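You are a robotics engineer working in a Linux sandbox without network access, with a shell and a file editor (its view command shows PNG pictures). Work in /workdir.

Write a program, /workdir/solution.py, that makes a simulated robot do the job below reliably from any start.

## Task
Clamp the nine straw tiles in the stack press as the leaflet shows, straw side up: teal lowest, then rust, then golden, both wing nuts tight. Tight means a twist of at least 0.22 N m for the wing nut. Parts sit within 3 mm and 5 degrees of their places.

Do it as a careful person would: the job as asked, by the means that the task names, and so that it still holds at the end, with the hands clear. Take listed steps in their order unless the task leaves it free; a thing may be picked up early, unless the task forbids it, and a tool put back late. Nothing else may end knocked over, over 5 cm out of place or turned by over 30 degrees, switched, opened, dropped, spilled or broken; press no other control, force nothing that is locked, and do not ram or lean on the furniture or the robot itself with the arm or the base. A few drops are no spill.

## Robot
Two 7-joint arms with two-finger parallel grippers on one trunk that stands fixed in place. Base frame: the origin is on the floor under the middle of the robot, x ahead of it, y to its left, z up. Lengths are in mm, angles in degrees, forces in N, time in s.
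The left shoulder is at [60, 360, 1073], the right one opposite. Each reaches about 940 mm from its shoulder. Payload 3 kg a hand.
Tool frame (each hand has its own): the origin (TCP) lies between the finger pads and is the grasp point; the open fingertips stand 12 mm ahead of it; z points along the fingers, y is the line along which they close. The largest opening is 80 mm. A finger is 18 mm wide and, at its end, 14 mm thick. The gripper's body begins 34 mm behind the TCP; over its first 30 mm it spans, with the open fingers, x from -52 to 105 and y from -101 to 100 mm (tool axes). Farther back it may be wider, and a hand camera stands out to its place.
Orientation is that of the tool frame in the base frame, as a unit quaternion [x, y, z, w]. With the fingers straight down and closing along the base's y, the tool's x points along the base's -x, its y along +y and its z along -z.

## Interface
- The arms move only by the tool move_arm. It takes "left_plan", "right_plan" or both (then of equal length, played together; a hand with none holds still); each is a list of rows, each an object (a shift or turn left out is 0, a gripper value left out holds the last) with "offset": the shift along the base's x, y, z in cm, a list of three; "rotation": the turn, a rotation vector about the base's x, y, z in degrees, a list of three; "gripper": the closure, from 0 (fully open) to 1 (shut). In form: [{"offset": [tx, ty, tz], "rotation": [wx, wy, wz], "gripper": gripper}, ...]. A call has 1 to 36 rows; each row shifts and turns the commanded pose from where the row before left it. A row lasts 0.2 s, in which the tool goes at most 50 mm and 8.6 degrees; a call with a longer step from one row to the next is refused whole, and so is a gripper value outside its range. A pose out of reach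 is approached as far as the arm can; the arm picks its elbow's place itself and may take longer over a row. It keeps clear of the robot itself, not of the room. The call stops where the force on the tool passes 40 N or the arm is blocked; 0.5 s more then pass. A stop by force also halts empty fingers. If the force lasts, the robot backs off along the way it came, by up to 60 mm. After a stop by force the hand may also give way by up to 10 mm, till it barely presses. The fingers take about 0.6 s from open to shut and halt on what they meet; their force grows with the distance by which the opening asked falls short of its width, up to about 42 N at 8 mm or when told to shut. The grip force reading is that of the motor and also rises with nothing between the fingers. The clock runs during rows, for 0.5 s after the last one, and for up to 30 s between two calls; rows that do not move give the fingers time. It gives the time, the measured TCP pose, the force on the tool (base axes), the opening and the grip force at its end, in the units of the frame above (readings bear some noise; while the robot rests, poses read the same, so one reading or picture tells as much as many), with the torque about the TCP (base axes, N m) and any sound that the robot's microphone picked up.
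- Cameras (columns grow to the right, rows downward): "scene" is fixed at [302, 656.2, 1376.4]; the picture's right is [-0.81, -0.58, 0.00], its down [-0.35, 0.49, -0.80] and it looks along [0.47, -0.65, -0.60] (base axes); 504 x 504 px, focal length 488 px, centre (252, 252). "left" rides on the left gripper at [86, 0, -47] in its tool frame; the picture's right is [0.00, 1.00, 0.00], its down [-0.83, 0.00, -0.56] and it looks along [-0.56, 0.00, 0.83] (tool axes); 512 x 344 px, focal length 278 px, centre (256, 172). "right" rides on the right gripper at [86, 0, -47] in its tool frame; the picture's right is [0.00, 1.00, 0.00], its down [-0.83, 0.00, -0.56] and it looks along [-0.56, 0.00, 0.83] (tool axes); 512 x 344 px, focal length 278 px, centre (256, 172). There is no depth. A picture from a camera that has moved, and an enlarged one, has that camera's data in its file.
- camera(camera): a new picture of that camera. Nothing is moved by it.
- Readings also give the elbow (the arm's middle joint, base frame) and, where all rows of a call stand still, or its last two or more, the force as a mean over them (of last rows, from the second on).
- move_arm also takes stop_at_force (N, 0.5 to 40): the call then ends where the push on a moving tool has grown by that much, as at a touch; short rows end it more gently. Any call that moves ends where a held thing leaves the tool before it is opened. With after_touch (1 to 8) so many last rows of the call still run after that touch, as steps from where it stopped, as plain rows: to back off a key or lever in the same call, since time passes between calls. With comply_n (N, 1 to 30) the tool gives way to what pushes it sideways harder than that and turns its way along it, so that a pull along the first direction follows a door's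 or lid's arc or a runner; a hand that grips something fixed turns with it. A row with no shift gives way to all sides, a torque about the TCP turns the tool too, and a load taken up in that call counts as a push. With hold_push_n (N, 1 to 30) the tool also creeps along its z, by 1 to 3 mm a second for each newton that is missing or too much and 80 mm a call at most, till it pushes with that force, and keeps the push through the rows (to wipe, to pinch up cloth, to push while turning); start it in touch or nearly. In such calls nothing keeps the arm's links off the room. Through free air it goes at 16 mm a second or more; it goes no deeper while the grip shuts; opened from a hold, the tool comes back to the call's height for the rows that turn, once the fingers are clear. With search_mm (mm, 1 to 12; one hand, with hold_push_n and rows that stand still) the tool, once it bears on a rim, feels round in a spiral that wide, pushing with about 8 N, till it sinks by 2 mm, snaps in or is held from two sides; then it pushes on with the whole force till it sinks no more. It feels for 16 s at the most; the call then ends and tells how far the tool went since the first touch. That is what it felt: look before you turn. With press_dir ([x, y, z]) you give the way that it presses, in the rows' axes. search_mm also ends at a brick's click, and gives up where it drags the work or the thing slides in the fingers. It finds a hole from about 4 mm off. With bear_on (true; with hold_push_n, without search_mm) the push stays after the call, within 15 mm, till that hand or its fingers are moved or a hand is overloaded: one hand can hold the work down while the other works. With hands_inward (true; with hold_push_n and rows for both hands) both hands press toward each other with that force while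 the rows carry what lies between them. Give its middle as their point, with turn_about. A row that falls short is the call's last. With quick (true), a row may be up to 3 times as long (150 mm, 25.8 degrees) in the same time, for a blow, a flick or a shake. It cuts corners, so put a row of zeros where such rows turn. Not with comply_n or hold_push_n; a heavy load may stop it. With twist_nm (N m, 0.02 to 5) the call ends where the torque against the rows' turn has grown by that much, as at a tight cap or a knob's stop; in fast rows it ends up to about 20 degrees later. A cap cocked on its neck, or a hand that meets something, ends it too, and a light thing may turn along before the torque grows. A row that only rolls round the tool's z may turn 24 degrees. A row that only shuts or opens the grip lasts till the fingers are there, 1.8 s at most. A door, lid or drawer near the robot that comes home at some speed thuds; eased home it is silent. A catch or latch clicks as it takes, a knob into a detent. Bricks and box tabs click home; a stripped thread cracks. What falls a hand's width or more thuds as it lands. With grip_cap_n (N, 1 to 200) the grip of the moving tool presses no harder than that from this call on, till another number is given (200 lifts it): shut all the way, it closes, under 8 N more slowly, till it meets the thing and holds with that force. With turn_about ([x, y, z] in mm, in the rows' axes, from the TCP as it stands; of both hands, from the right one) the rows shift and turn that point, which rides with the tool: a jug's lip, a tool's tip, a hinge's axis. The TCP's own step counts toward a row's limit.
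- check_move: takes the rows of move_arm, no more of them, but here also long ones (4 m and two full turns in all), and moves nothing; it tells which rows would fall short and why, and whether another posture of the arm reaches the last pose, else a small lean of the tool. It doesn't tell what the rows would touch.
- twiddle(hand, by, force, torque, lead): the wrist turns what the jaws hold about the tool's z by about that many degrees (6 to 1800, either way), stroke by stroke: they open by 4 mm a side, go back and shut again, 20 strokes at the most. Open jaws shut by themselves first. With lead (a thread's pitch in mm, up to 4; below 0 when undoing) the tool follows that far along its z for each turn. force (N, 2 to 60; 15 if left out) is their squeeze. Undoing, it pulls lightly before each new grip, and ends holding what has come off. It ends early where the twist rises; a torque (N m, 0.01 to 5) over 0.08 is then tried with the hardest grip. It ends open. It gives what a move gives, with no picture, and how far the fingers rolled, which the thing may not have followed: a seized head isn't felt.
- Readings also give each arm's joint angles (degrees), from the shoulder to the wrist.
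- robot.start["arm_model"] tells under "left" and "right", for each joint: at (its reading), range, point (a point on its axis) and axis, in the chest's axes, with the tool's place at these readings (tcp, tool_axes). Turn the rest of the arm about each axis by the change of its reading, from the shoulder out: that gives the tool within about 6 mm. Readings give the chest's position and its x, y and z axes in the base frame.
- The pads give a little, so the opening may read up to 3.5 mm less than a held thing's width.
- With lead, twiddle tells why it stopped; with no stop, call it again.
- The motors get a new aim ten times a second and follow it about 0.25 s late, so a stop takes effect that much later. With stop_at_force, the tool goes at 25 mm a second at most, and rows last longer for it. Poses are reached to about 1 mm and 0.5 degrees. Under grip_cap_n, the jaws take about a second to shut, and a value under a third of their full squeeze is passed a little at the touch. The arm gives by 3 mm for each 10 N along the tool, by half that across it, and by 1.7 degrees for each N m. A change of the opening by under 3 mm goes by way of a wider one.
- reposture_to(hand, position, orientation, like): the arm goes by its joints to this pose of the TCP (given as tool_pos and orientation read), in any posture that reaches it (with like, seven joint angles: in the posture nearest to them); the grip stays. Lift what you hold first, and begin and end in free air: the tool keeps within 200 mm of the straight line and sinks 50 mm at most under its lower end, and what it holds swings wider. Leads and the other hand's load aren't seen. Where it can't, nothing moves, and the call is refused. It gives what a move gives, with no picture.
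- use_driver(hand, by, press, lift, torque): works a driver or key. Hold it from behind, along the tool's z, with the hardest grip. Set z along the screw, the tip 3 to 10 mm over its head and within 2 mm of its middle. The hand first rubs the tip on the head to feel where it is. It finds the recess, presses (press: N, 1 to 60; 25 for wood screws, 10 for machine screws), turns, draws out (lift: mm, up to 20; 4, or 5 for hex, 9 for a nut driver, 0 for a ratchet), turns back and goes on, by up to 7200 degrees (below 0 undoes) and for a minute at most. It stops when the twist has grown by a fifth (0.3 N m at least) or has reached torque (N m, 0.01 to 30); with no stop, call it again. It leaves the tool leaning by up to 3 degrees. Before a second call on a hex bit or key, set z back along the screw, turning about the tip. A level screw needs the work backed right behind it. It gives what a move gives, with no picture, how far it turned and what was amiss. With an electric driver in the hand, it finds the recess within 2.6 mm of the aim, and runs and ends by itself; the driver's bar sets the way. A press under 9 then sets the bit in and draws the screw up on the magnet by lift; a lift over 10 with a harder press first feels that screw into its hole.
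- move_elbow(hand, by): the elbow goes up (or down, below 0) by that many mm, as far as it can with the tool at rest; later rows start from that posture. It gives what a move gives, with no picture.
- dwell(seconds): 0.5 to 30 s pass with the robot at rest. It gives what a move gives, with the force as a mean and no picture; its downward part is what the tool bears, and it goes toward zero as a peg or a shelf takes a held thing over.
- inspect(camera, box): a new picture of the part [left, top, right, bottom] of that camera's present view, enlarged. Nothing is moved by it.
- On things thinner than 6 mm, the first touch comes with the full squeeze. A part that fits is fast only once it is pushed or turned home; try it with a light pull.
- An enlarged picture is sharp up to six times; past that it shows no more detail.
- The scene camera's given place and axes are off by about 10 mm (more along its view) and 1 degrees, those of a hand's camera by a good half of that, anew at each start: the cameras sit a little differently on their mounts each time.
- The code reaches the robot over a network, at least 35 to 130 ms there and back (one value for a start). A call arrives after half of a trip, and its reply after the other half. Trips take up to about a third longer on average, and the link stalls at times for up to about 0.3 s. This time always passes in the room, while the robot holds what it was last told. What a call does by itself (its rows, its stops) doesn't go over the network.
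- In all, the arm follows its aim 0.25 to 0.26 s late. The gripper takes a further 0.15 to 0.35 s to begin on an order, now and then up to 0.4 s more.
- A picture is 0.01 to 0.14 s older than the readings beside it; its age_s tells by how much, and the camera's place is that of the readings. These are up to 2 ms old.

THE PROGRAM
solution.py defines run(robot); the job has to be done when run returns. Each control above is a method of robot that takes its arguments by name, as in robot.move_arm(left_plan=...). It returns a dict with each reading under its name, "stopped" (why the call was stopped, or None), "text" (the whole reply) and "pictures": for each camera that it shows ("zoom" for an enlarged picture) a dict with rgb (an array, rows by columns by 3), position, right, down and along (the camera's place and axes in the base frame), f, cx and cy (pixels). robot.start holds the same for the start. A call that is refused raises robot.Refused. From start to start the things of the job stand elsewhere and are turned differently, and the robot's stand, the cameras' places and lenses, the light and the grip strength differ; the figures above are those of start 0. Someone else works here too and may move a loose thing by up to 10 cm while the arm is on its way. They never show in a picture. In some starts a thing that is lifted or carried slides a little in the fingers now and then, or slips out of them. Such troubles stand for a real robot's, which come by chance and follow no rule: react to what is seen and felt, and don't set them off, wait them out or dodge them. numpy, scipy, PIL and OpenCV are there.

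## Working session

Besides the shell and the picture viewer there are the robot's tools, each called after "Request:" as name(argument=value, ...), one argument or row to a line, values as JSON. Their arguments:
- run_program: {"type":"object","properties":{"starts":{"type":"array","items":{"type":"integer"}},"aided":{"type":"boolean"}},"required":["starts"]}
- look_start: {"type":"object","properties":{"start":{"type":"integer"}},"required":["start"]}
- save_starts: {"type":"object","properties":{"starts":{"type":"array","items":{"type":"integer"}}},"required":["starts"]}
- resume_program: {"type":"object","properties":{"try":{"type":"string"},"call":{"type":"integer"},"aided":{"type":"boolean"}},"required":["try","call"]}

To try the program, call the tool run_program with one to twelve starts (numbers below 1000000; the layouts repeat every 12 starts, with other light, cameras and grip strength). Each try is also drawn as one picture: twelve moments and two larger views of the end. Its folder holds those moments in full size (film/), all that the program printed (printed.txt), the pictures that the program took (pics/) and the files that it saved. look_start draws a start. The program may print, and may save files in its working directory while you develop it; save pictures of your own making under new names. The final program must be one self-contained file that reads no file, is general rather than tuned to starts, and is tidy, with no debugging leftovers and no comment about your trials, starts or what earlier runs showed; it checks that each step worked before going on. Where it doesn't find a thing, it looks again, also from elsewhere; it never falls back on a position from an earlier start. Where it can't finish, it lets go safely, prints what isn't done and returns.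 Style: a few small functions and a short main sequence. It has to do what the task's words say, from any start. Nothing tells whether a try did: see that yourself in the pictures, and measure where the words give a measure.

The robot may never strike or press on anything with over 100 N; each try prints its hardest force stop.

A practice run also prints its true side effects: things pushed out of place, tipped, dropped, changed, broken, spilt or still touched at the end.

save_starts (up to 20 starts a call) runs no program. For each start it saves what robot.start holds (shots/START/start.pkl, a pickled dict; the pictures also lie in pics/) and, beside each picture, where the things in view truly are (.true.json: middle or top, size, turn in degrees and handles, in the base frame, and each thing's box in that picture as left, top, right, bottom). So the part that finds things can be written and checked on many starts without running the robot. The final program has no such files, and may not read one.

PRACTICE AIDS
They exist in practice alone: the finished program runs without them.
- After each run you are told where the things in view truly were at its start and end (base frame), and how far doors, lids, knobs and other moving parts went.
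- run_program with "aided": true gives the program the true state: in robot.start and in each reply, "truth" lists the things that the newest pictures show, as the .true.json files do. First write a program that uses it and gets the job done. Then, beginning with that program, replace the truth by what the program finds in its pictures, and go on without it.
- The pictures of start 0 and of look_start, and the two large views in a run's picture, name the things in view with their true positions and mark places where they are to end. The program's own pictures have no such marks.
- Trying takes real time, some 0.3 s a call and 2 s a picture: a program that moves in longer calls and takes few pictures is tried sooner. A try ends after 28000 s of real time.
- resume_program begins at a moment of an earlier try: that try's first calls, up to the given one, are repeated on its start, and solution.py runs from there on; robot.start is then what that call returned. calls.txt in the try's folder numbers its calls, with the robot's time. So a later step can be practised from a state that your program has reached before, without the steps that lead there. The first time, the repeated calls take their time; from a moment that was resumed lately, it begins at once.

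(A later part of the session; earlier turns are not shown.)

Request:
run_program(
  starts=[12,13,14,15,16,17,18,19,100,105,202,203],
)

```text
start 12: the program ran to its end; ended at 1801 s after 894 calls; force stops 0; side effects: none; picture: runs/021_start12/film.png
truly, at the start (base frame, mm): iron press base middle [776.0, -7.0, 795.0], turned -92.0 degrees; teal straw tile middle [756.0, -310.0, 745.0], turned -94.0 degrees; teal straw tile middle [618.0, -102.0, 745.0], turned -59.0 degrees; teal straw tile middle [880.0, -401.0, 745.0], turned -113.0 degrees; beaded caul middle [589.0, 236.0, 747.0], turned -92.0 degrees; rust straw tile middle [663.0, -387.0, 745.0], turned -67.0 degrees; rust straw tile middle [662.0, -228.0, 745.0], turned -114.0 degrees; rust straw tile middle [875.0, -321.0, 745.0], turned -51.0 degrees; beaded caul middle [731.0, 318.0, 747.0], turned -97.0 degrees; golden straw tile middle [846.0, -239.0, 745.0], turned -94.0 degrees; golden straw tile middle [748.0, -222.0, 745.0], turned -117.0 degrees; golden straw tile middle [749.0, -404.0, 745.0], turned -103.0 degrees; dark pressure bar middle [833.0, 302.0, 749.0], turned -91.0 degrees; thick washer middle [609.0, 70.0, 744.0], turned -81.0 degrees; thick washer middle [654.0, 54.0, 744.0], turned -91.0 degrees; wing nut middle [627.0, 3.0, 751.0], turned -104.0 degrees
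truly, at the end (base frame, mm): iron press base middle [776.0, -7.0, 795.0], turned -92.0 degrees; teal straw tile middle [779.0, 53.0, 767.0], turned -2.0 degrees; teal straw tile middle [776.0, -6.0, 767.0], turned -2.0 degrees; teal straw tile middle [773.0, -66.0, 767.0], turned 178.0 degrees; beaded caul middle [777.0, -7.0, 779.0], turned -92.0 degrees; rust straw tile middle [780.0, 53.0, 789.0], turned 88.0 degrees; rust straw tile middle [777.0, -6.0, 788.0], turned 178.0 degrees; rust straw tile middle [774.0, -66.0, 788.0], turned -3.0 degrees; beaded caul middle [776.0, -6.0, 800.0], turned -92.0 degrees; golden straw tile middle [772.0, -65.0, 810.0], turned -2.0 degrees; golden straw tile middle [775.0, -7.0, 810.0], turned -92.0 degrees; golden straw tile middle [779.0, 53.0, 810.0], turned -2.0 degrees; dark pressure bar middle [777.0, -7.0, 824.0], turned -92.0 degrees; thick washer middle [781.0, 103.0, 837.0], turned -86.0 degrees; wing nut middle [781.0, 103.0, 852.0], turned -126.0 degrees; crank wheel middle [670.0, 560.0, 760.0], turned -90.0 degrees
The nine tiles are in the press, and both wing nuts are tight.

start 13: the program ran to its end; ended at 1835 s after 724 calls; force stops 0; side effects: none; picture: runs/021_start13/film.png
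truly, at the start (base frame, mm): iron press base middle [773.0, -3.0, 795.0], turned -83.0 degrees; teal straw tile middle [761.0, -302.0, 745.0], turned -77.0 degrees; teal straw tile middle [618.0, -214.0, 745.0], turned -95.0 degrees; teal straw tile middle [900.0, -414.0, 745.0], turned -87.0 degrees; beaded caul middle [651.0, 263.0, 747.0], turned -86.0 degrees; rust straw tile middle [654.0, -428.0, 745.0], turned -87.0 degrees; rust straw tile middle [712.0, -196.0, 745.0], turned -94.0 degrees; rust straw tile middle [835.0, -324.0, 745.0], turned -87.0 degrees; beaded caul middle [747.0, 291.0, 747.0], turned -83.0 degrees; golden straw tile middle [791.0, -204.0, 745.0], turned -78.0 degrees; golden straw tile middle [634.0, -317.0, 745.0], turned -112.0 degrees; golden straw tile middle [755.0, -401.0, 745.0], turned -93.0 degrees; dark pressure bar middle [895.0, 284.0, 749.0], turned -76.0 degrees; thick washer middle [593.0, 58.0, 744.0], turned -97.0 degrees; thick washer middle [676.0, -45.0, 744.0], turned -84.0 degrees; wing nut middle [629.0, -16.0, 751.0], turned -79.0 degrees
truly, at the end (base frame, mm): iron press base middle [773.0, -2.0, 795.0], turned -83.0 degrees; teal straw tile middle [765.0, 57.0, 767.0], turned 7.0 degrees; teal straw tile middle [774.0, -2.0, 767.0], turned 7.0 degrees; teal straw tile middle [781.0, -62.0, 767.0], turned -173.0 degrees; beaded caul middle [774.0, -2.0, 801.0], turned -83.0 degrees; rust straw tile middle [782.0, -62.0, 789.0], turned -83.0 degrees; rust straw tile middle [773.0, -3.0, 789.0], turned -173.0 degrees; rust straw tile middle [766.0, 57.0, 789.0], turned 7.0 degrees; beaded caul middle [774.0, -2.0, 779.0], turned -83.0 degrees; golden straw tile middle [782.0, -62.0, 811.0], turned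 -83.0 degrees; golden straw tile middle [774.0, -2.0, 811.0], turned -83.0 degrees; golden straw tile middle [765.0, 57.0, 811.0], turned 7.0 degrees; dark pressure bar middle [773.0, -1.0, 825.0], turned -83.0 degrees; thick washer middle [760.0, 107.0, 838.0], turned -75.0 degrees; thick washer middle [787.0, -111.0, 838.0], turned -16.0 degrees; wing nut middle [759.0, 107.0, 859.0], turned -107.0 degrees
1023.7 TROUBLE the left hand did not get where it should (stopped in row 4 (left hand): the held thing left the tool; the commanded pose is now the measured one)
1139.5 TROUBLE the wing nut is not where it was
1256.8 TROUBLE the wing nut is not where it was
1374.2 TROUBLE the wing nut is not where it was
1485.2 TROUBLE the wing nut is not where it was
1594.8 TROUBLE the wing nut is not where it was
Not done: the wing nut is not where it was. The press is not clamped. Parts not on it: 2 x wing nut.

start 14: the program ran to its end; ended at 1382 s after 736 calls; force stops 0; side effects: none; picture: runs/021_start14/film.png
truly, at the start (base frame, mm): iron press base middle [770.0, -12.0, 795.0], turned -98.0 degrees; teal straw tile middle [747.0, -290.0, 745.0], turned -95.0 degrees; teal straw tile middle [649.0, -174.0, 745.0], turned -117.0 degrees; teal straw tile middle [929.0, -351.0, 745.0], turned -104.0 degrees; beaded caul middle [619.0, 318.0, 747.0], turned -92.0 degrees; rust straw tile middle [594.0, -359.0, 745.0], turned -104.0 degrees; rust straw tile middle [741.0, -203.0, 745.0], turned -85.0 degrees; rust straw tile middle [823.0, -316.0, 745.0], turned -121.0 degrees; beaded caul middle [727.0, 310.0, 747.0], turned -100.0 degrees; golden straw tile middle [856.0, -211.0, 745.0], turned -98.0 degrees; golden straw tile middle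 [608.0, -267.0, 745.0], turned -125.0 degrees; golden straw tile middle [859.0, -424.0, 745.0], turned -97.0 degrees; dark pressure bar middle [837.0, 332.0, 749.0], turned -96.0 degrees; thick washer middle [642.0, 141.0, 744.0], turned -123.0 degrees; thick washer middle [677.0, 82.0, 744.0], turned -100.0 degrees; wing nut middle [631.0, -11.0, 751.0], turned -108.0 degrees
truly, at the end (base frame, mm): iron press base middle [770.0, -12.0, 795.0], turned -98.0 degrees; teal straw tile middle [767.0, -2.0, 769.0], turned 172.0 degrees; teal straw tile middle [649.0, -174.0, 745.0], turned -117.0 degrees; teal straw tile middle [929.0, -351.0, 745.0], turned -104.0 degrees; beaded caul middle [619.0, 318.0, 747.0], turned -92.0 degrees; rust straw tile middle [594.0, -359.0, 745.0], turned -104.0 degrees; rust straw tile middle [741.0, -203.0, 745.0], turned -85.0 degrees; rust straw tile middle [823.0, -316.0, 745.0], turned -121.0 degrees; beaded caul middle [727.0, 310.0, 747.0], turned -100.0 degrees; golden straw tile middle [856.0, -211.0, 745.0], turned -98.0 degrees; golden straw tile middle [608.0, -267.0, 745.0], turned -125.0 degrees; golden straw tile middle [859.0, -424.0, 745.0], turned -97.0 degrees; dark pressure bar middle [837.0, 332.0, 749.0], turned -96.0 degrees; thick washer middle [642.0, 141.0, 744.0], turned -123.0 degrees; thick washer middle [677.0, 82.0, 744.0], turned -100.0 degrees; wing nut middle [631.0, -11.0, 751.0], turned -108.0 degrees
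 140.8 TROUBLE the teal tile is not where it was
 185.6 TROUBLE the teal tile has slipped
 249.2 TROUBLE the teal tile has slipped
 540.1 TROUBLE the teal tile does not go down
 899.1 TROUBLE the teal tile does not go down
 961.4 TROUBLE the teal tile has slipped
Not done: the teal tile does not go down. The press is not clamped. Parts not on it: 2 x caul, 1 x pressure bar, 3 x teal tile, 3 x rust tile, 3 x golden tile, 2 x wing nut, 2 x washer.

start 15: the program ran to its end; ended at 2328 s after 897 calls; force stops 0; side effects: none; picture: runs/021_start15/film.png
truly, at the start (base frame, mm): iron press base middle [778.0, -40.0, 795.0], turned -100.0 degrees; teal straw tile middle [735.0, -310.0, 745.0], turned -87.0 degrees; teal straw tile middle [624.0, -233.0, 745.0], turned -78.0 degrees; teal straw tile middle [884.0, -395.0, 745.0], turned -102.0 degrees; beaded caul middle [625.0, 301.0, 747.0], turned -74.0 degrees; rust straw tile middle [593.0, -389.0, 745.0], turned -74.0 degrees; rust straw tile middle [737.0, -231.0, 745.0], turned -115.0 degrees; rust straw tile middle [883.0, -299.0, 745.0], turned -64.0 degrees; beaded caul middle [736.0, 273.0, 747.0], turned -92.0 degrees; golden straw tile middle [834.0, -225.0, 745.0], turned -96.0 degrees; golden straw tile middle [663.0, -315.0, 745.0], turned -88.0 degrees; golden straw tile middle [741.0, -434.0, 745.0], turned -70.0 degrees; dark pressure bar middle [866.0, 321.0, 749.0], turned -96.0 degrees; thick washer middle [615.0, 115.0, 744.0], turned -91.0 degrees; thick washer middle [629.0, 67.0, 744.0], turned -89.0 degrees; wing nut middle [665.0, -23.0, 751.0], turned -75.0 degrees
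truly, at the end (base frame, mm): iron press base middle [776.0, -40.0, 795.0], turned -101.0 degrees; teal straw tile middle [765.0, -100.0, 767.0], turned -11.0 degrees; teal straw tile middle [776.0, -40.0, 767.0], turned 80.0 degrees; teal straw tile middle [787.0, 20.0, 767.0], turned -11.0 degrees; beaded caul middle [776.0, -40.0, 779.0], turned -101.0 degrees; rust straw tile middle [764.0, -100.0, 789.0], turned -11.0 degrees; rust straw tile middle [776.0, -41.0, 789.0], turned -101.0 degrees; rust straw tile middle [786.0, 19.0, 789.0], turned -11.0 degrees; beaded caul middle [777.0, -41.0, 801.0], turned -101.0 degrees; golden straw tile middle [789.0, 19.0, 811.0], turned -101.0 degrees; golden straw tile middle [777.0, -40.0, 811.0], turned -101.0 degrees; golden straw tile middle [766.0, -100.0, 811.0], turned -101.0 degrees; dark pressure bar middle [777.0, -39.0, 825.0], turned 79.0 degrees; thick washer middle [756.0, -147.0, 838.0], turned -128.0 degrees; wing nut middle [756.0, -148.0, 857.0], turned 144.0 degrees; crank wheel middle [670.0, 560.0, 760.0], turned -90.0 degrees
 382.3 TROUBLE the teal tile does not go down
1484.5 TROUBLE the right hand did not get where it should (stopped in row 4 (right hand): the held thing left the tool; the commanded pose is now the measured one)
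1590.8 TROUBLE the wing nut is not where it was
1715.4 TROUBLE the wing nut is not where it was
1841.6 TROUBLE the wing nut is not where it was
1959.0 TROUBLE the wing nut is not where it was
Not done: the wing nut is not where it was. The press is not clamped. Parts not on it: 1 x wing nut.

start 16: the program ran to its end; ended at 1160 s after 491 calls; force stops 1, the hardest at 40 N; side effects: none; picture: runs/021_start16/film.png
truly, at the start (base frame, mm): iron press base middle [794.0, -28.0, 795.0], turned -73.0 degrees; teal straw tile middle [738.0, -324.0, 745.0], turned -86.0 degrees; teal straw tile middle [614.0, -174.0, 745.0], turned -111.0 degrees; teal straw tile middle [832.0, -387.0, 745.0], turned -99.0 degrees; beaded caul middle [639.0, 323.0, 747.0], turned -83.0 degrees; rust straw tile middle [589.0, -288.0, 745.0], turned -83.0 degrees; rust straw tile middle [757.0, -224.0, 745.0], turned -75.0 degrees; rust straw tile middle [817.0, -314.0, 745.0], turned -67.0 degrees; beaded caul middle [783.0, 298.0, 747.0], turned -116.0 degrees; golden straw tile middle [869.0, -217.0, 745.0], turned -107.0 degrees; golden straw tile middle [681.0, -256.0, 745.0], turned -98.0 degrees; golden straw tile middle [762.0, -413.0, 745.0], turned -92.0 degrees; dark pressure bar middle [939.0, 297.0, 749.0], turned -76.0 degrees; thick washer middle [659.0, 89.0, 744.0], turned -80.0 degrees; thick washer middle [619.0, 0.0, 744.0], turned -124.0 degrees; wing nut middle [679.0, -40.0, 751.0], turned -81.0 degrees
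truly, at the end (base frame, mm): iron press base middle [793.0, -27.0, 795.0], turned -73.0 degrees; teal straw tile middle [775.0, 31.0, 767.0], turned 17.0 degrees; teal straw tile middle [793.0, -27.0, 767.0], turned -73.0 degrees; beaded caul middle [793.0, -27.0, 779.0], turned -73.0 degrees; rust straw tile middle [774.0, 30.0, 789.0], turned 17.0 degrees; rust straw tile middle [793.0, -27.0, 789.0], turned -73.0 degrees; beaded caul middle [794.0, -27.0, 801.0], turned -73.0 degrees; dark pressure bar middle [793.0, -27.0, 825.0], turned -72.0 degrees; thick washer middle [826.0, -131.0, 838.0], turned -63.0 degrees; thick washer middle [760.0, 78.0, 838.0], turned -94.0 degrees; wing nut middle [679.0, -40.0, 751.0], turned -81.0 degrees; wing nut middle [760.0, 78.0, 858.0], turned -160.0 degrees; crank wheel middle [670.0, 560.0, 760.0], turned -90.0 degrees
 975.8 TROUBLE the left hand did not get where it should (stopped in row 3 (left hand): the force on the tool passed its limit at 40 N (the readings are from after t
 977.4 TROUBLE the left hand did not get where it should (stopped in row 4 (left hand): the held thing left the tool; the commanded pose is now the measured one)
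1048.0 TROUBLE the wing nut lies where it cannot be gripped
1085.0 TROUBLE the wing nut lies where it cannot be gripped
1100.6 TROUBLE the wing nut lies where it cannot be gripped
1114.9 TROUBLE the wing nut lies where it cannot be gripped
Not done: the wing nut lies where it cannot be gripped. The press is not clamped. Parts not on it: 2 x wing nut.

start 17: the program ran to its end; ended at 2319 s after 922 calls; force stops 1, the hardest at 40 N; side effects: none; picture: runs/021_start17/film.png
truly, at the start (base frame, mm): iron press base middle [781.0, -14.0, 795.0], turned -98.0 degrees; teal straw tile middle [767.0, -322.0, 745.0], turned -85.0 degrees; teal straw tile middle [597.0, -134.0, 745.0], turned -89.0 degrees; teal straw tile middle [941.0, -378.0, 745.0], turned -100.0 degrees; beaded caul middle [658.0, 316.0, 747.0], turned -82.0 degrees; rust straw tile middle [679.0, -401.0, 745.0], turned -66.0 degrees; rust straw tile middle [734.0, -214.0, 745.0], turned -92.0 degrees; rust straw tile middle [841.0, -352.0, 745.0], turned -98.0 degrees; beaded caul middle [755.0, 270.0, 747.0], turned -93.0 degrees; golden straw tile middle [809.0, -202.0, 745.0], turned -100.0 degrees; golden straw tile middle [646.0, -310.0, 745.0], turned -107.0 degrees; golden straw tile middle [759.0, -437.0, 745.0], turned -86.0 degrees; dark pressure bar middle [839.0, 290.0, 749.0], turned -91.0 degrees; thick washer middle [643.0, 126.0, 744.0], turned -57.0 degrees; thick washer middle [627.0, 68.0, 744.0], turned -118.0 degrees; wing nut middle [676.0, -14.0, 751.0], turned -97.0 degrees
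truly, at the end (base frame, mm): iron press base middle [778.0, -15.0, 795.0], turned -99.0 degrees; teal straw tile middle [788.0, 45.0, 767.0], turned -9.0 degrees; teal straw tile middle [777.0, -14.0, 767.0], turned 171.0 degrees; beaded caul middle [777.0, -14.0, 779.0], turned -99.0 degrees; rust straw tile middle [777.0, -13.0, 789.0], turned 81.0 degrees; rust straw tile middle [787.0, 46.0, 789.0], turned -9.0 degrees; beaded caul middle [778.0, -14.0, 801.0], turned -99.0 degrees; dark pressure bar middle [778.0, -14.0, 825.0], turned -99.0 degrees; thick washer middle [795.0, 93.0, 838.0], turned -66.0 degrees; thick washer middle [760.0, -123.0, 838.0], turned -153.0 degrees; wing nut middle [760.0, -123.0, 857.0], turned 148.0 degrees; wing nut middle [796.0, 94.0, 853.0], turned -134.0 degrees
 369.5 TROUBLE the teal tile does not go down
 581.2 TROUBLE the teal tile has slipped out
 933.2 TROUBLE the left hand did not get where it should (stopped in row 8 (left hand): the held thing left the tool; the commanded pose is now the measured one)
1594.2 TROUBLE the right hand did not get where it should (stopped in row 3 (right hand): the force on the tool passed its limit at 40 N (the readings are from after
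1688.7 TROUBLE the wing nut is not where it was
1785.0 TROUBLE the wing nut is not where it was
Not done: the wing nut is not where it was. The press is not clamped. Parts not on it: 1 x wing nut.

start 18: the program ran to its end; ended at 1579 s after 585 calls; force stops 2, the hardest at 40 N; side effects: none; picture: runs/021_start18/film.png
truly, at the start (base frame, mm): iron press base middle [773.0, -26.0, 795.0], turned -78.0 degrees; teal straw tile middle [757.0, -310.0, 745.0], turned -105.0 degrees; teal straw tile middle [625.0, -189.0, 745.0], turned -109.0 degrees; teal straw tile middle [839.0, -424.0, 745.0], turned -99.0 degrees; beaded caul middle [652.0, 267.0, 747.0], turned -83.0 degrees; rust straw tile middle [654.0, -390.0, 745.0], turned -87.0 degrees; rust straw tile middle [743.0, -227.0, 745.0], turned -73.0 degrees; rust straw tile middle [869.0, -323.0, 745.0], turned -100.0 degrees; beaded caul middle [762.0, 279.0, 747.0], turned -85.0 degrees; golden straw tile middle [828.0, -227.0, 745.0], turned -74.0 degrees; golden straw tile middle [652.0, -303.0, 745.0], turned -105.0 degrees; golden straw tile middle [753.0, -431.0, 745.0], turned -57.0 degrees; dark pressure bar middle [879.0, 322.0, 749.0], turned -88.0 degrees; thick washer middle [668.0, 107.0, 744.0], turned -88.0 degrees; thick washer middle [670.0, 19.0, 744.0], turned -71.0 degrees; wing nut middle [622.0, -3.0, 751.0], turned -70.0 degrees
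truly, at the end (base frame, mm): iron press base middle [772.0, -25.0, 795.0], turned -78.0 degrees; teal straw tile middle [759.0, 33.0, 767.0], turned -77.0 degrees; teal straw tile middle [772.0, -25.0, 767.0], turned 103.0 degrees; beaded caul middle [773.0, -25.0, 779.0], turned -77.0 degrees; rust straw tile middle [773.0, -25.0, 789.0], turned -167.0 degrees; rust straw tile middle [759.0, 33.0, 789.0], turned 13.0 degrees; beaded caul middle [773.0, -25.0, 801.0], turned -77.0 degrees; golden straw tile middle [772.0, -25.0, 811.0], turned -78.0 degrees; golden straw tile middle [759.0, 33.0, 811.0], turned 102.0 degrees; dark pressure bar middle [772.0, -26.0, 825.0], turned -78.0 degrees; thick washer middle [749.0, 81.0, 838.0], turned -101.0 degrees; thick washer middle [796.0, -133.0, 838.0], turned -32.0 degrees; wing nut middle [690.0, 151.0, 751.0], turned -78.0 degrees; wing nut middle [749.0, 82.0, 859.0], turned -110.0 degrees; crank wheel middle [670.0, 560.0, 760.0], turned -90.0 degrees
 761.6 TROUBLE the left hand did not get where it should (stopped in row 7 (left hand): the held thing left the tool; the commanded pose is now the measured one)
 835.6 TROUBLE the washer has slipped out
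 973.2 TROUBLE the left hand did not get where it should (stopped in row 4 (left hand): the held thing left the tool; the commanded pose is now the measured one)
1076.7 TROUBLE the wing nut is not where it was
1182.8 TROUBLE the wing nut is not where it was
1242.4 TROUBLE the left hand was stopped (stopped in row 2 (left hand): the force on the tool passed its limit at 40 N (the readings are from after the stop); the co
Not done: the wing nut lies where it cannot be gripped. The press is not clamped. Parts not on it: 2 x wing nut.

start 19: the program ran to its end; ended at 556 s after 144 calls; force stops 0; side effects: none; picture: runs/021_start19/film.png
truly, at the start (base frame, mm): iron press base middle [754.0, -15.0, 795.0], turned -95.0 degrees; teal straw tile middle [752.0, -296.0, 745.0], turned -98.0 degrees; teal straw tile middle [673.0, -217.0, 745.0], turned -82.0 degrees; teal straw tile middle [925.0, -363.0, 745.0], turned -113.0 degrees; beaded caul middle [651.0, 301.0, 747.0], turned -84.0 degrees; rust straw tile middle [666.0, -392.0, 745.0], turned -69.0 degrees; rust straw tile middle [746.0, -204.0, 745.0], turned -79.0 degrees; rust straw tile middle [829.0, -348.0, 745.0], turned -108.0 degrees; beaded caul middle [744.0, 343.0, 747.0], turned -92.0 degrees; golden straw tile middle [826.0, -251.0, 745.0], turned -87.0 degrees; golden straw tile middle [593.0, -218.0, 745.0], turned -94.0 degrees; golden straw tile middle [737.0, -390.0, 745.0], turned -89.0 degrees; dark pressure bar middle [909.0, 298.0, 749.0], turned -75.0 degrees; thick washer middle [604.0, 67.0, 744.0], turned -100.0 degrees; thick washer middle [652.0, 26.0, 744.0], turned -84.0 degrees; wing nut middle [638.0, -40.0, 751.0], turned -99.0 degrees
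truly, at the end (base frame, mm): iron press base middle [754.0, -15.0, 795.0], turned -95.0 degrees; teal straw tile middle [760.0, 44.0, 767.0], turned -95.0 degrees; teal straw tile middle [755.0, -15.0, 767.0], turned -5.0 degrees; teal straw tile middle [925.0, -363.0, 745.0], turned -113.0 degrees; beaded caul middle [651.0, 301.0, 747.0], turned -84.0 degrees; rust straw tile middle [666.0, -392.0, 745.0], turned -69.0 degrees; rust straw tile middle [746.0, -204.0, 745.0], turned -79.0 degrees; rust straw tile middle [829.0, -348.0, 745.0], turned -108.0 degrees; beaded caul middle [744.0, 343.0, 747.0], turned -92.0 degrees; golden straw tile middle [826.0, -251.0, 745.0], turned -87.0 degrees; golden straw tile middle [593.0, -218.0, 745.0], turned -94.0 degrees; golden straw tile middle [737.0, -390.0, 745.0], turned -89.0 degrees; dark pressure bar middle [909.0, 298.0, 749.0], turned -75.0 degrees; thick washer middle [604.0, 67.0, 744.0], turned -100.0 degrees; thick washer middle [652.0, 26.0, 744.0], turned -84.0 degrees; wing nut middle [638.0, -40.0, 751.0], turned -99.0 degrees
 188.2 TROUBLE the teal tile is not where it was
 257.7 TROUBLE the teal tile lies where it cannot be gripped
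 295.5 TROUBLE the teal tile lies where it cannot be gripped
 332.3 TROUBLE the teal tile lies where it cannot be gripped
 369.1 TROUBLE the teal tile lies where it cannot be gripped
 407.1 TROUBLE the teal tile lies where it cannot be gripped
Not done: the teal tile lies where it cannot be gripped. The press is not clamped. Parts not on it: 2 x caul, 1 x pressure bar, 1 x teal tile, 3 x rust tile, 3 x golden tile, 2 x wing nut, 2 x washer.

start 100: the program ran to its end; ended at 1802 s after 540 calls; force stops 0; side effects: pressed on wally+ with the arm or base; picture: runs/021_start100/film.png
truly, at the start (base frame, mm): iron press base middle [794.0, -28.0, 795.0], turned -73.0 degrees; teal straw tile middle [738.0, -324.0, 745.0], turned -86.0 degrees; teal straw tile middle [614.0, -174.0, 745.0], turned -111.0 degrees; teal straw tile middle [832.0, -387.0, 745.0], turned -99.0 degrees; beaded caul middle [639.0, 323.0, 747.0], turned -83.0 degrees; rust straw tile middle [589.0, -288.0, 745.0], turned -83.0 degrees; rust straw tile middle [757.0, -224.0, 745.0], turned -75.0 degrees; rust straw tile middle [817.0, -314.0, 745.0], turned -67.0 degrees; beaded caul middle [783.0, 298.0, 747.0], turned -116.0 degrees; golden straw tile middle [869.0, -217.0, 745.0], turned -107.0 degrees; golden straw tile middle [681.0, -256.0, 745.0], turned -98.0 degrees; golden straw tile middle [762.0, -413.0, 745.0], turned -92.0 degrees; dark pressure bar middle [939.0, 297.0, 749.0], turned -76.0 degrees; thick washer middle [659.0, 89.0, 744.0], turned -80.0 degrees; thick washer middle [619.0, 0.0, 744.0], turned -124.0 degrees; wing nut middle [679.0, -40.0, 751.0], turned -81.0 degrees
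truly, at the end (base frame, mm): iron press base middle [794.0, -28.0, 795.0], turned -73.0 degrees; teal straw tile middle [738.0, -324.0, 745.0], turned -86.0 degrees; teal straw tile middle [614.0, -174.0, 745.0], turned -111.0 degrees; teal straw tile middle [832.0, -387.0, 745.0], turned -99.0 degrees; beaded caul middle [795.0, -28.0, 772.0], turned -73.0 degrees; rust straw tile middle [589.0, -288.0, 745.0], turned -83.0 degrees; rust straw tile middle [757.0, -224.0, 745.0], turned -75.0 degrees; rust straw tile middle [817.0, -314.0, 745.0], turned -67.0 degrees; beaded caul middle [795.0, -27.0, 786.0], turned -73.0 degrees; golden straw tile middle [869.0, -217.0, 745.0], turned -107.0 degrees; golden straw tile middle [681.0, -256.0, 745.0], turned -98.0 degrees; golden straw tile middle [762.0, -413.0, 745.0], turned -92.0 degrees; dark pressure bar middle [794.0, -28.0, 802.0], turned -74.0 degrees; thick washer middle [659.0, 89.0, 744.0], turned -80.0 degrees; thick washer middle [618.0, 1.0, 744.0], turned -127.0 degrees; wing nut middle [593.0, -85.0, 751.0], turned -76.0 degrees
 192.7 TROUBLE the caul has slipped out
 374.8 GOT IT 0
 434.5 GOT IT 1
 616.2 TROUBLE the wing nut is not where it was
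 775.5 GOT IT 2
 900.1 TROUBLE the wing nut is not where it was
1005.2 TROUBLE the wing nut is not where it was
1110.1 TROUBLE the right hand did not get where it should (stopped in row 21 (right hand): the arm was blocked (forearm on something outside); the commanded pose is 
1218.4 TROUBLE the wing nut is not where it was
OVERTIME

start 105: the program ran to its end; ended at 1813 s after 599 calls; force stops 2, the hardest at 40 N; side effects: none; picture: runs/021_start105/film.png
truly, at the start (base frame, mm): iron press base middle [776.0, -17.0, 795.0], turned -97.0 degrees; teal straw tile middle [763.0, -311.0, 745.0], turned -93.0 degrees; teal straw tile middle [611.0, -185.0, 745.0], turned -70.0 degrees; teal straw tile middle [909.0, -321.0, 745.0], turned -63.0 degrees; beaded caul middle [674.0, 269.0, 747.0], turned -91.0 degrees; rust straw tile middle [617.0, -406.0, 745.0], turned -125.0 degrees; rust straw tile middle [732.0, -214.0, 745.0], turned -115.0 degrees; rust straw tile middle [834.0, -320.0, 745.0], turned -90.0 degrees; beaded caul middle [752.0, 320.0, 747.0], turned -90.0 degrees; golden straw tile middle [891.0, -185.0, 745.0], turned -118.0 degrees; golden straw tile middle [677.0, -311.0, 745.0], turned -90.0 degrees; golden straw tile middle [798.0, -427.0, 745.0], turned -58.0 degrees; dark pressure bar middle [855.0, 325.0, 749.0], turned -102.0 degrees; thick washer middle [601.0, 43.0, 744.0], turned -58.0 degrees; thick washer middle [657.0, 81.0, 744.0], turned -116.0 degrees; wing nut middle [649.0, -28.0, 751.0], turned -110.0 degrees
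truly, at the end (base frame, mm): iron press base middle [776.0, -17.0, 795.0], turned -97.0 degrees; teal straw tile middle [763.0, -311.0, 745.0], turned -93.0 degrees; teal straw tile middle [611.0, -185.0, 745.0], turned -70.0 degrees; teal straw tile middle [909.0, -321.0, 745.0], turned -63.0 degrees; beaded caul middle [777.0, -17.0, 772.0], turned 83.0 degrees; rust straw tile middle [617.0, -406.0, 745.0], turned -125.0 degrees; rust straw tile middle [732.0, -214.0, 745.0], turned -115.0 degrees; rust straw tile middle [834.0, -320.0, 745.0], turned -90.0 degrees; beaded caul middle [776.0, -17.0, 786.0], turned -97.0 degrees; golden straw tile middle [838.0, -232.0, 745.0], turned -117.0 degrees; golden straw tile middle [677.0, -311.0, 745.0], turned -90.0 degrees; golden straw tile middle [693.0, -405.0, 745.0], turned -62.0 degrees; dark pressure bar middle [775.0, -17.0, 802.0], turned 83.0 degrees; thick washer middle [601.0, 43.0, 744.0], turned -58.0 degrees; thick washer middle [657.0, 81.0, 744.0], turned -116.0 degrees; wing nut middle [781.0, 18.0, 822.0], turned -60.0 degrees
 265.4 TROUBLE the caul does not go down
 435.4 TROUBLE the caul does not go down
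 670.2 GOT IT 0
 873.9 GOT IT 1
1029.4 TROUBLE the wing nut is not where it was
1145.4 TROUBLE the wing nut is not where it was
1251.7 TROUBLE the wing nut is not where it was
OVERTIME

start 202: the program crashed; ended at 597 s after 182 calls; force stops 0; side effects: none; picture: runs/021_start202/film.png
truly, at the start (base frame, mm): iron press base middle [769.0, 15.0, 795.0], turned -87.0 degrees; teal straw tile middle [768.0, -310.0, 745.0], turned -92.0 degrees; teal straw tile middle [665.0, -165.0, 745.0], turned -93.0 degrees; teal straw tile middle [908.0, -370.0, 745.0], turned -122.0 degrees; beaded caul middle [601.0, 269.0, 747.0], turned -94.0 degrees; rust straw tile middle [633.0, -387.0, 745.0], turned -100.0 degrees; rust straw tile middle [737.0, -173.0, 745.0], turned -86.0 degrees; rust straw tile middle [833.0, -301.0, 745.0], turned -87.0 degrees; beaded caul middle [719.0, 312.0, 747.0], turned -98.0 degrees; golden straw tile middle [851.0, -196.0, 745.0], turned -91.0 degrees; golden straw tile middle [595.0, -223.0, 745.0], turned -97.0 degrees; golden straw tile middle [722.0, -384.0, 745.0], turned -64.0 degrees; dark pressure bar middle [835.0, 318.0, 749.0], turned -91.0 degrees; thick washer middle [662.0, 95.0, 744.0], turned -117.0 degrees; thick washer middle [632.0, 33.0, 744.0], turned -93.0 degrees; wing nut middle [654.0, -50.0, 751.0], turned -89.0 degrees
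truly, at the end (base frame, mm): iron press base middle [769.0, 15.0, 795.0], turned -87.0 degrees; teal straw tile middle [642.0, -113.0, 745.0], turned 91.0 degrees; teal straw tile middle [669.0, -4.0, 745.0], turned -53.0 degrees; teal straw tile middle [908.0, -370.0, 745.0], turned -122.0 degrees; beaded caul middle [601.0, 269.0, 747.0], turned -94.0 degrees; rust straw tile middle [770.0, -14.0, 769.0], turned -100.0 degrees; rust straw tile middle [737.0, -173.0, 745.0], turned -86.0 degrees; rust straw tile middle [833.0, -301.0, 745.0], turned -87.0 degrees; beaded caul middle [719.0, 312.0, 747.0], turned -98.0 degrees; golden straw tile middle [851.0, -196.0, 745.0], turned -91.0 degrees; golden straw tile middle [595.0, -223.0, 745.0], turned -97.0 degrees; golden straw tile middle [681.0, -120.0, 751.0], turned -94.0 degrees; dark pressure bar middle [835.0, 318.0, 749.0], turned -91.0 degrees; thick washer middle [662.0, 95.0, 744.0], turned -117.0 degrees; thick washer middle [632.0, 33.0, 744.0], turned -93.0 degrees; wing nut middle [653.0, -50.0, 751.0], turned -85.0 degrees
 219.1 MISSING teal tile tile
 267.7 CLEARED rust tile base
 316.2 CLEARED golden tile tile
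 596.5 MISSING teal tile edge
Traceback (most recent call last):
  File "solution.py", line 1397, in run
    try: DEV.get('main', _run)(robot)
         ~~~~~~~~~~~~~~~~~~~~~^^^^^^^
  File "solution.py", line 1438, in main
    (topple if n < 200 else heaps)(F, n)
    ~~~~~~~~~~~~~~~~~~~~~~~~~~~~~~^^^^^^
  File "solution.py", line 1424, in heaps
    persist(F, step); F.recover()
    ~~~~~~~^^^^^^^^^
  File "solution.py", line 1272, in persist
    return step(*arguments)
  File "solution.py", line 1418, in step
    c = F.fetch(kind, ends); h = c.hand
  File "solution.py", line 1077, in fetch
    self.preview(carry)
    ~~~~~~~~~~~~^^^^^^^
  File "solution.py", line 1092, in preview
    self.go(carry.hand, pose(z=TABLE + STUD_TIP + 14 - carry.end[2, 3]) @ carry.end @ carry.grip.tool)
                                                       ~~~~~~~~~^^^^^^
TypeError: 'NoneType' object is not subscriptable

start 203: the program crashed; ended at 754 s after 249 calls; force stops 0; side effects: none; picture: runs/021_start203/film.png
truly, at the start (base frame, mm): iron press base middle [769.0, 4.0, 795.0], turned -82.0 degrees; teal straw tile middle [761.0, -324.0, 745.0], turned -89.0 degrees; teal straw tile middle [665.0, -232.0, 745.0], turned -115.0 degrees; teal straw tile middle [910.0, -281.0, 745.0], turned -83.0 degrees; beaded caul middle [609.0, 313.0, 747.0], turned -88.0 degrees; rust straw tile middle [644.0, -420.0, 745.0], turned -76.0 degrees; rust straw tile middle [750.0, -239.0, 745.0], turned -63.0 degrees; rust straw tile middle [923.0, -199.0, 745.0], turned -54.0 degrees; beaded caul middle [740.0, 327.0, 747.0], turned -83.0 degrees; golden straw tile middle [834.0, -228.0, 745.0], turned -105.0 degrees; golden straw tile middle [624.0, -335.0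, 745.0], turned -85.0 degrees; golden straw tile middle [838.0, -427.0, 745.0], turned -69.0 degrees; dark pressure bar middle [831.0, 345.0, 749.0], turned -88.0 degrees; thick washer middle [670.0, 122.0, 744.0], turned -71.0 degrees; thick washer middle [631.0, -52.0, 744.0], turned -98.0 degrees; wing nut middle [621.0, 2.0, 751.0], turned -91.0 degrees
truly, at the end (base frame, mm): iron press base middle [769.0, 4.0, 795.0], turned -82.0 degrees; teal straw tile middle [660.0, -15.0, 745.0], turned -107.0 degrees; teal straw tile middle [800.0, -298.0, 745.0], turned -174.0 degrees; teal straw tile middle [910.0, -281.0, 745.0], turned -83.0 degrees; beaded caul middle [609.0, 313.0, 747.0], turned -88.0 degrees; rust straw tile middle [687.0, -120.0, 745.0], turned 8.0 degrees; rust straw tile middle [750.0, -237.0, 745.0], turned -64.0 degrees; rust straw tile middle [923.0, -199.0, 745.0], turned -54.0 degrees; beaded caul middle [740.0, 327.0, 747.0], turned -83.0 degrees; golden straw tile middle [834.0, -228.0, 745.0], turned -105.0 degrees; golden straw tile middle [736.0, -277.0, 753.0], turned -77.0 degrees; golden straw tile middle [838.0, -427.0, 745.0], turned -69.0 degrees; dark pressure bar middle [831.0, 345.0, 749.0], turned -88.0 degrees; thick washer middle [670.0, 122.0, 744.0], turned -71.0 degrees; thick washer middle [631.0, -52.0, 744.0], turned -98.0 degrees; wing nut middle [621.0, 2.0, 751.0], turned -91.0 degrees
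 158.2 CLEARED teal tile tile
 302.8 CLEARED rust tile base
 424.6 TROUBLE the fingers met something
 526.0 TROUBLE the fingers met something
 628.6 TROUBLE the fingers met something
 639.0 CLEARED golden tile tile
 754.1 CLEARED teal tile edge
Traceback (most recent call last):
  File "solution.py", line 1397, in run
    try: DEV.get('main', _run)(robot)
         ~~~~~~~~~~~~~~~~~~~~~^^^^^^^
  File "solution.py", line 1438, in main
    (topple if n < 200 else heaps)(F, n)
    ~~~~~~~~~~~~~~~~~~~~~~~~~~~~~~^^^^^^
  File "solution.py", line 1424, in heaps
    persist(F, step); F.recover()
    ~~~~~~~^^^^^^^^^
  File "solution.py", line 1272, in persist
    return step(*arguments)
  File "solution.py", line 1418, in step
    c = F.fetch(kind, ends); h = c.hand
  File "solution.py", line 1077, in fetch
    self.preview(carry)
    ~~~~~~~~~~~~^^^^^^^
  File "solution.py", line 1092, in preview
    self.go(carry.hand, pose(z=TABLE + STUD_TIP + 14 - carry.end[2, 3]) @ carry.end @ carry.grip.tool)
                                                       ~~~~~~~~~^^^^^^
TypeError: 'NoneType' object is not subscriptable
```

```bash
cd /workdir; wc -l src/*.py dev/*.py; ls runs | tail -20
```

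```text
   76 src/10_geometry.py
   71 src/20_view.py
  113 src/30_edges.py
  104 src/40_parts.py
  211 src/45_detect.py
  192 src/50_hand.py
  125 src/60_plan.py
  278 src/70_actions.py
   82 src/80_nuts.py
   55 src/90_main.py
   13 dev/draw.py
   20 dev/e1.py
   20 dev/e2.py
   31 dev/e3.py
   17 dev/e4.py
   41 dev/e5.py
   23 dev/e6.py
   16 dev/e7.py
   34 dev/exp_lib.py
   91 dev/hooks.py
   42 dev/x.py
   14 dev/y.py
 1669 total
019_start120
019_start121
019_start125
019_start3
019_start4
019_start8
020_start0
020_start1
021_start100
021_start105
021_start12
021_start13
021_start14
021_start15
021_start16
021_start17
021_start18
021_start19
021_start202
021_start203
```

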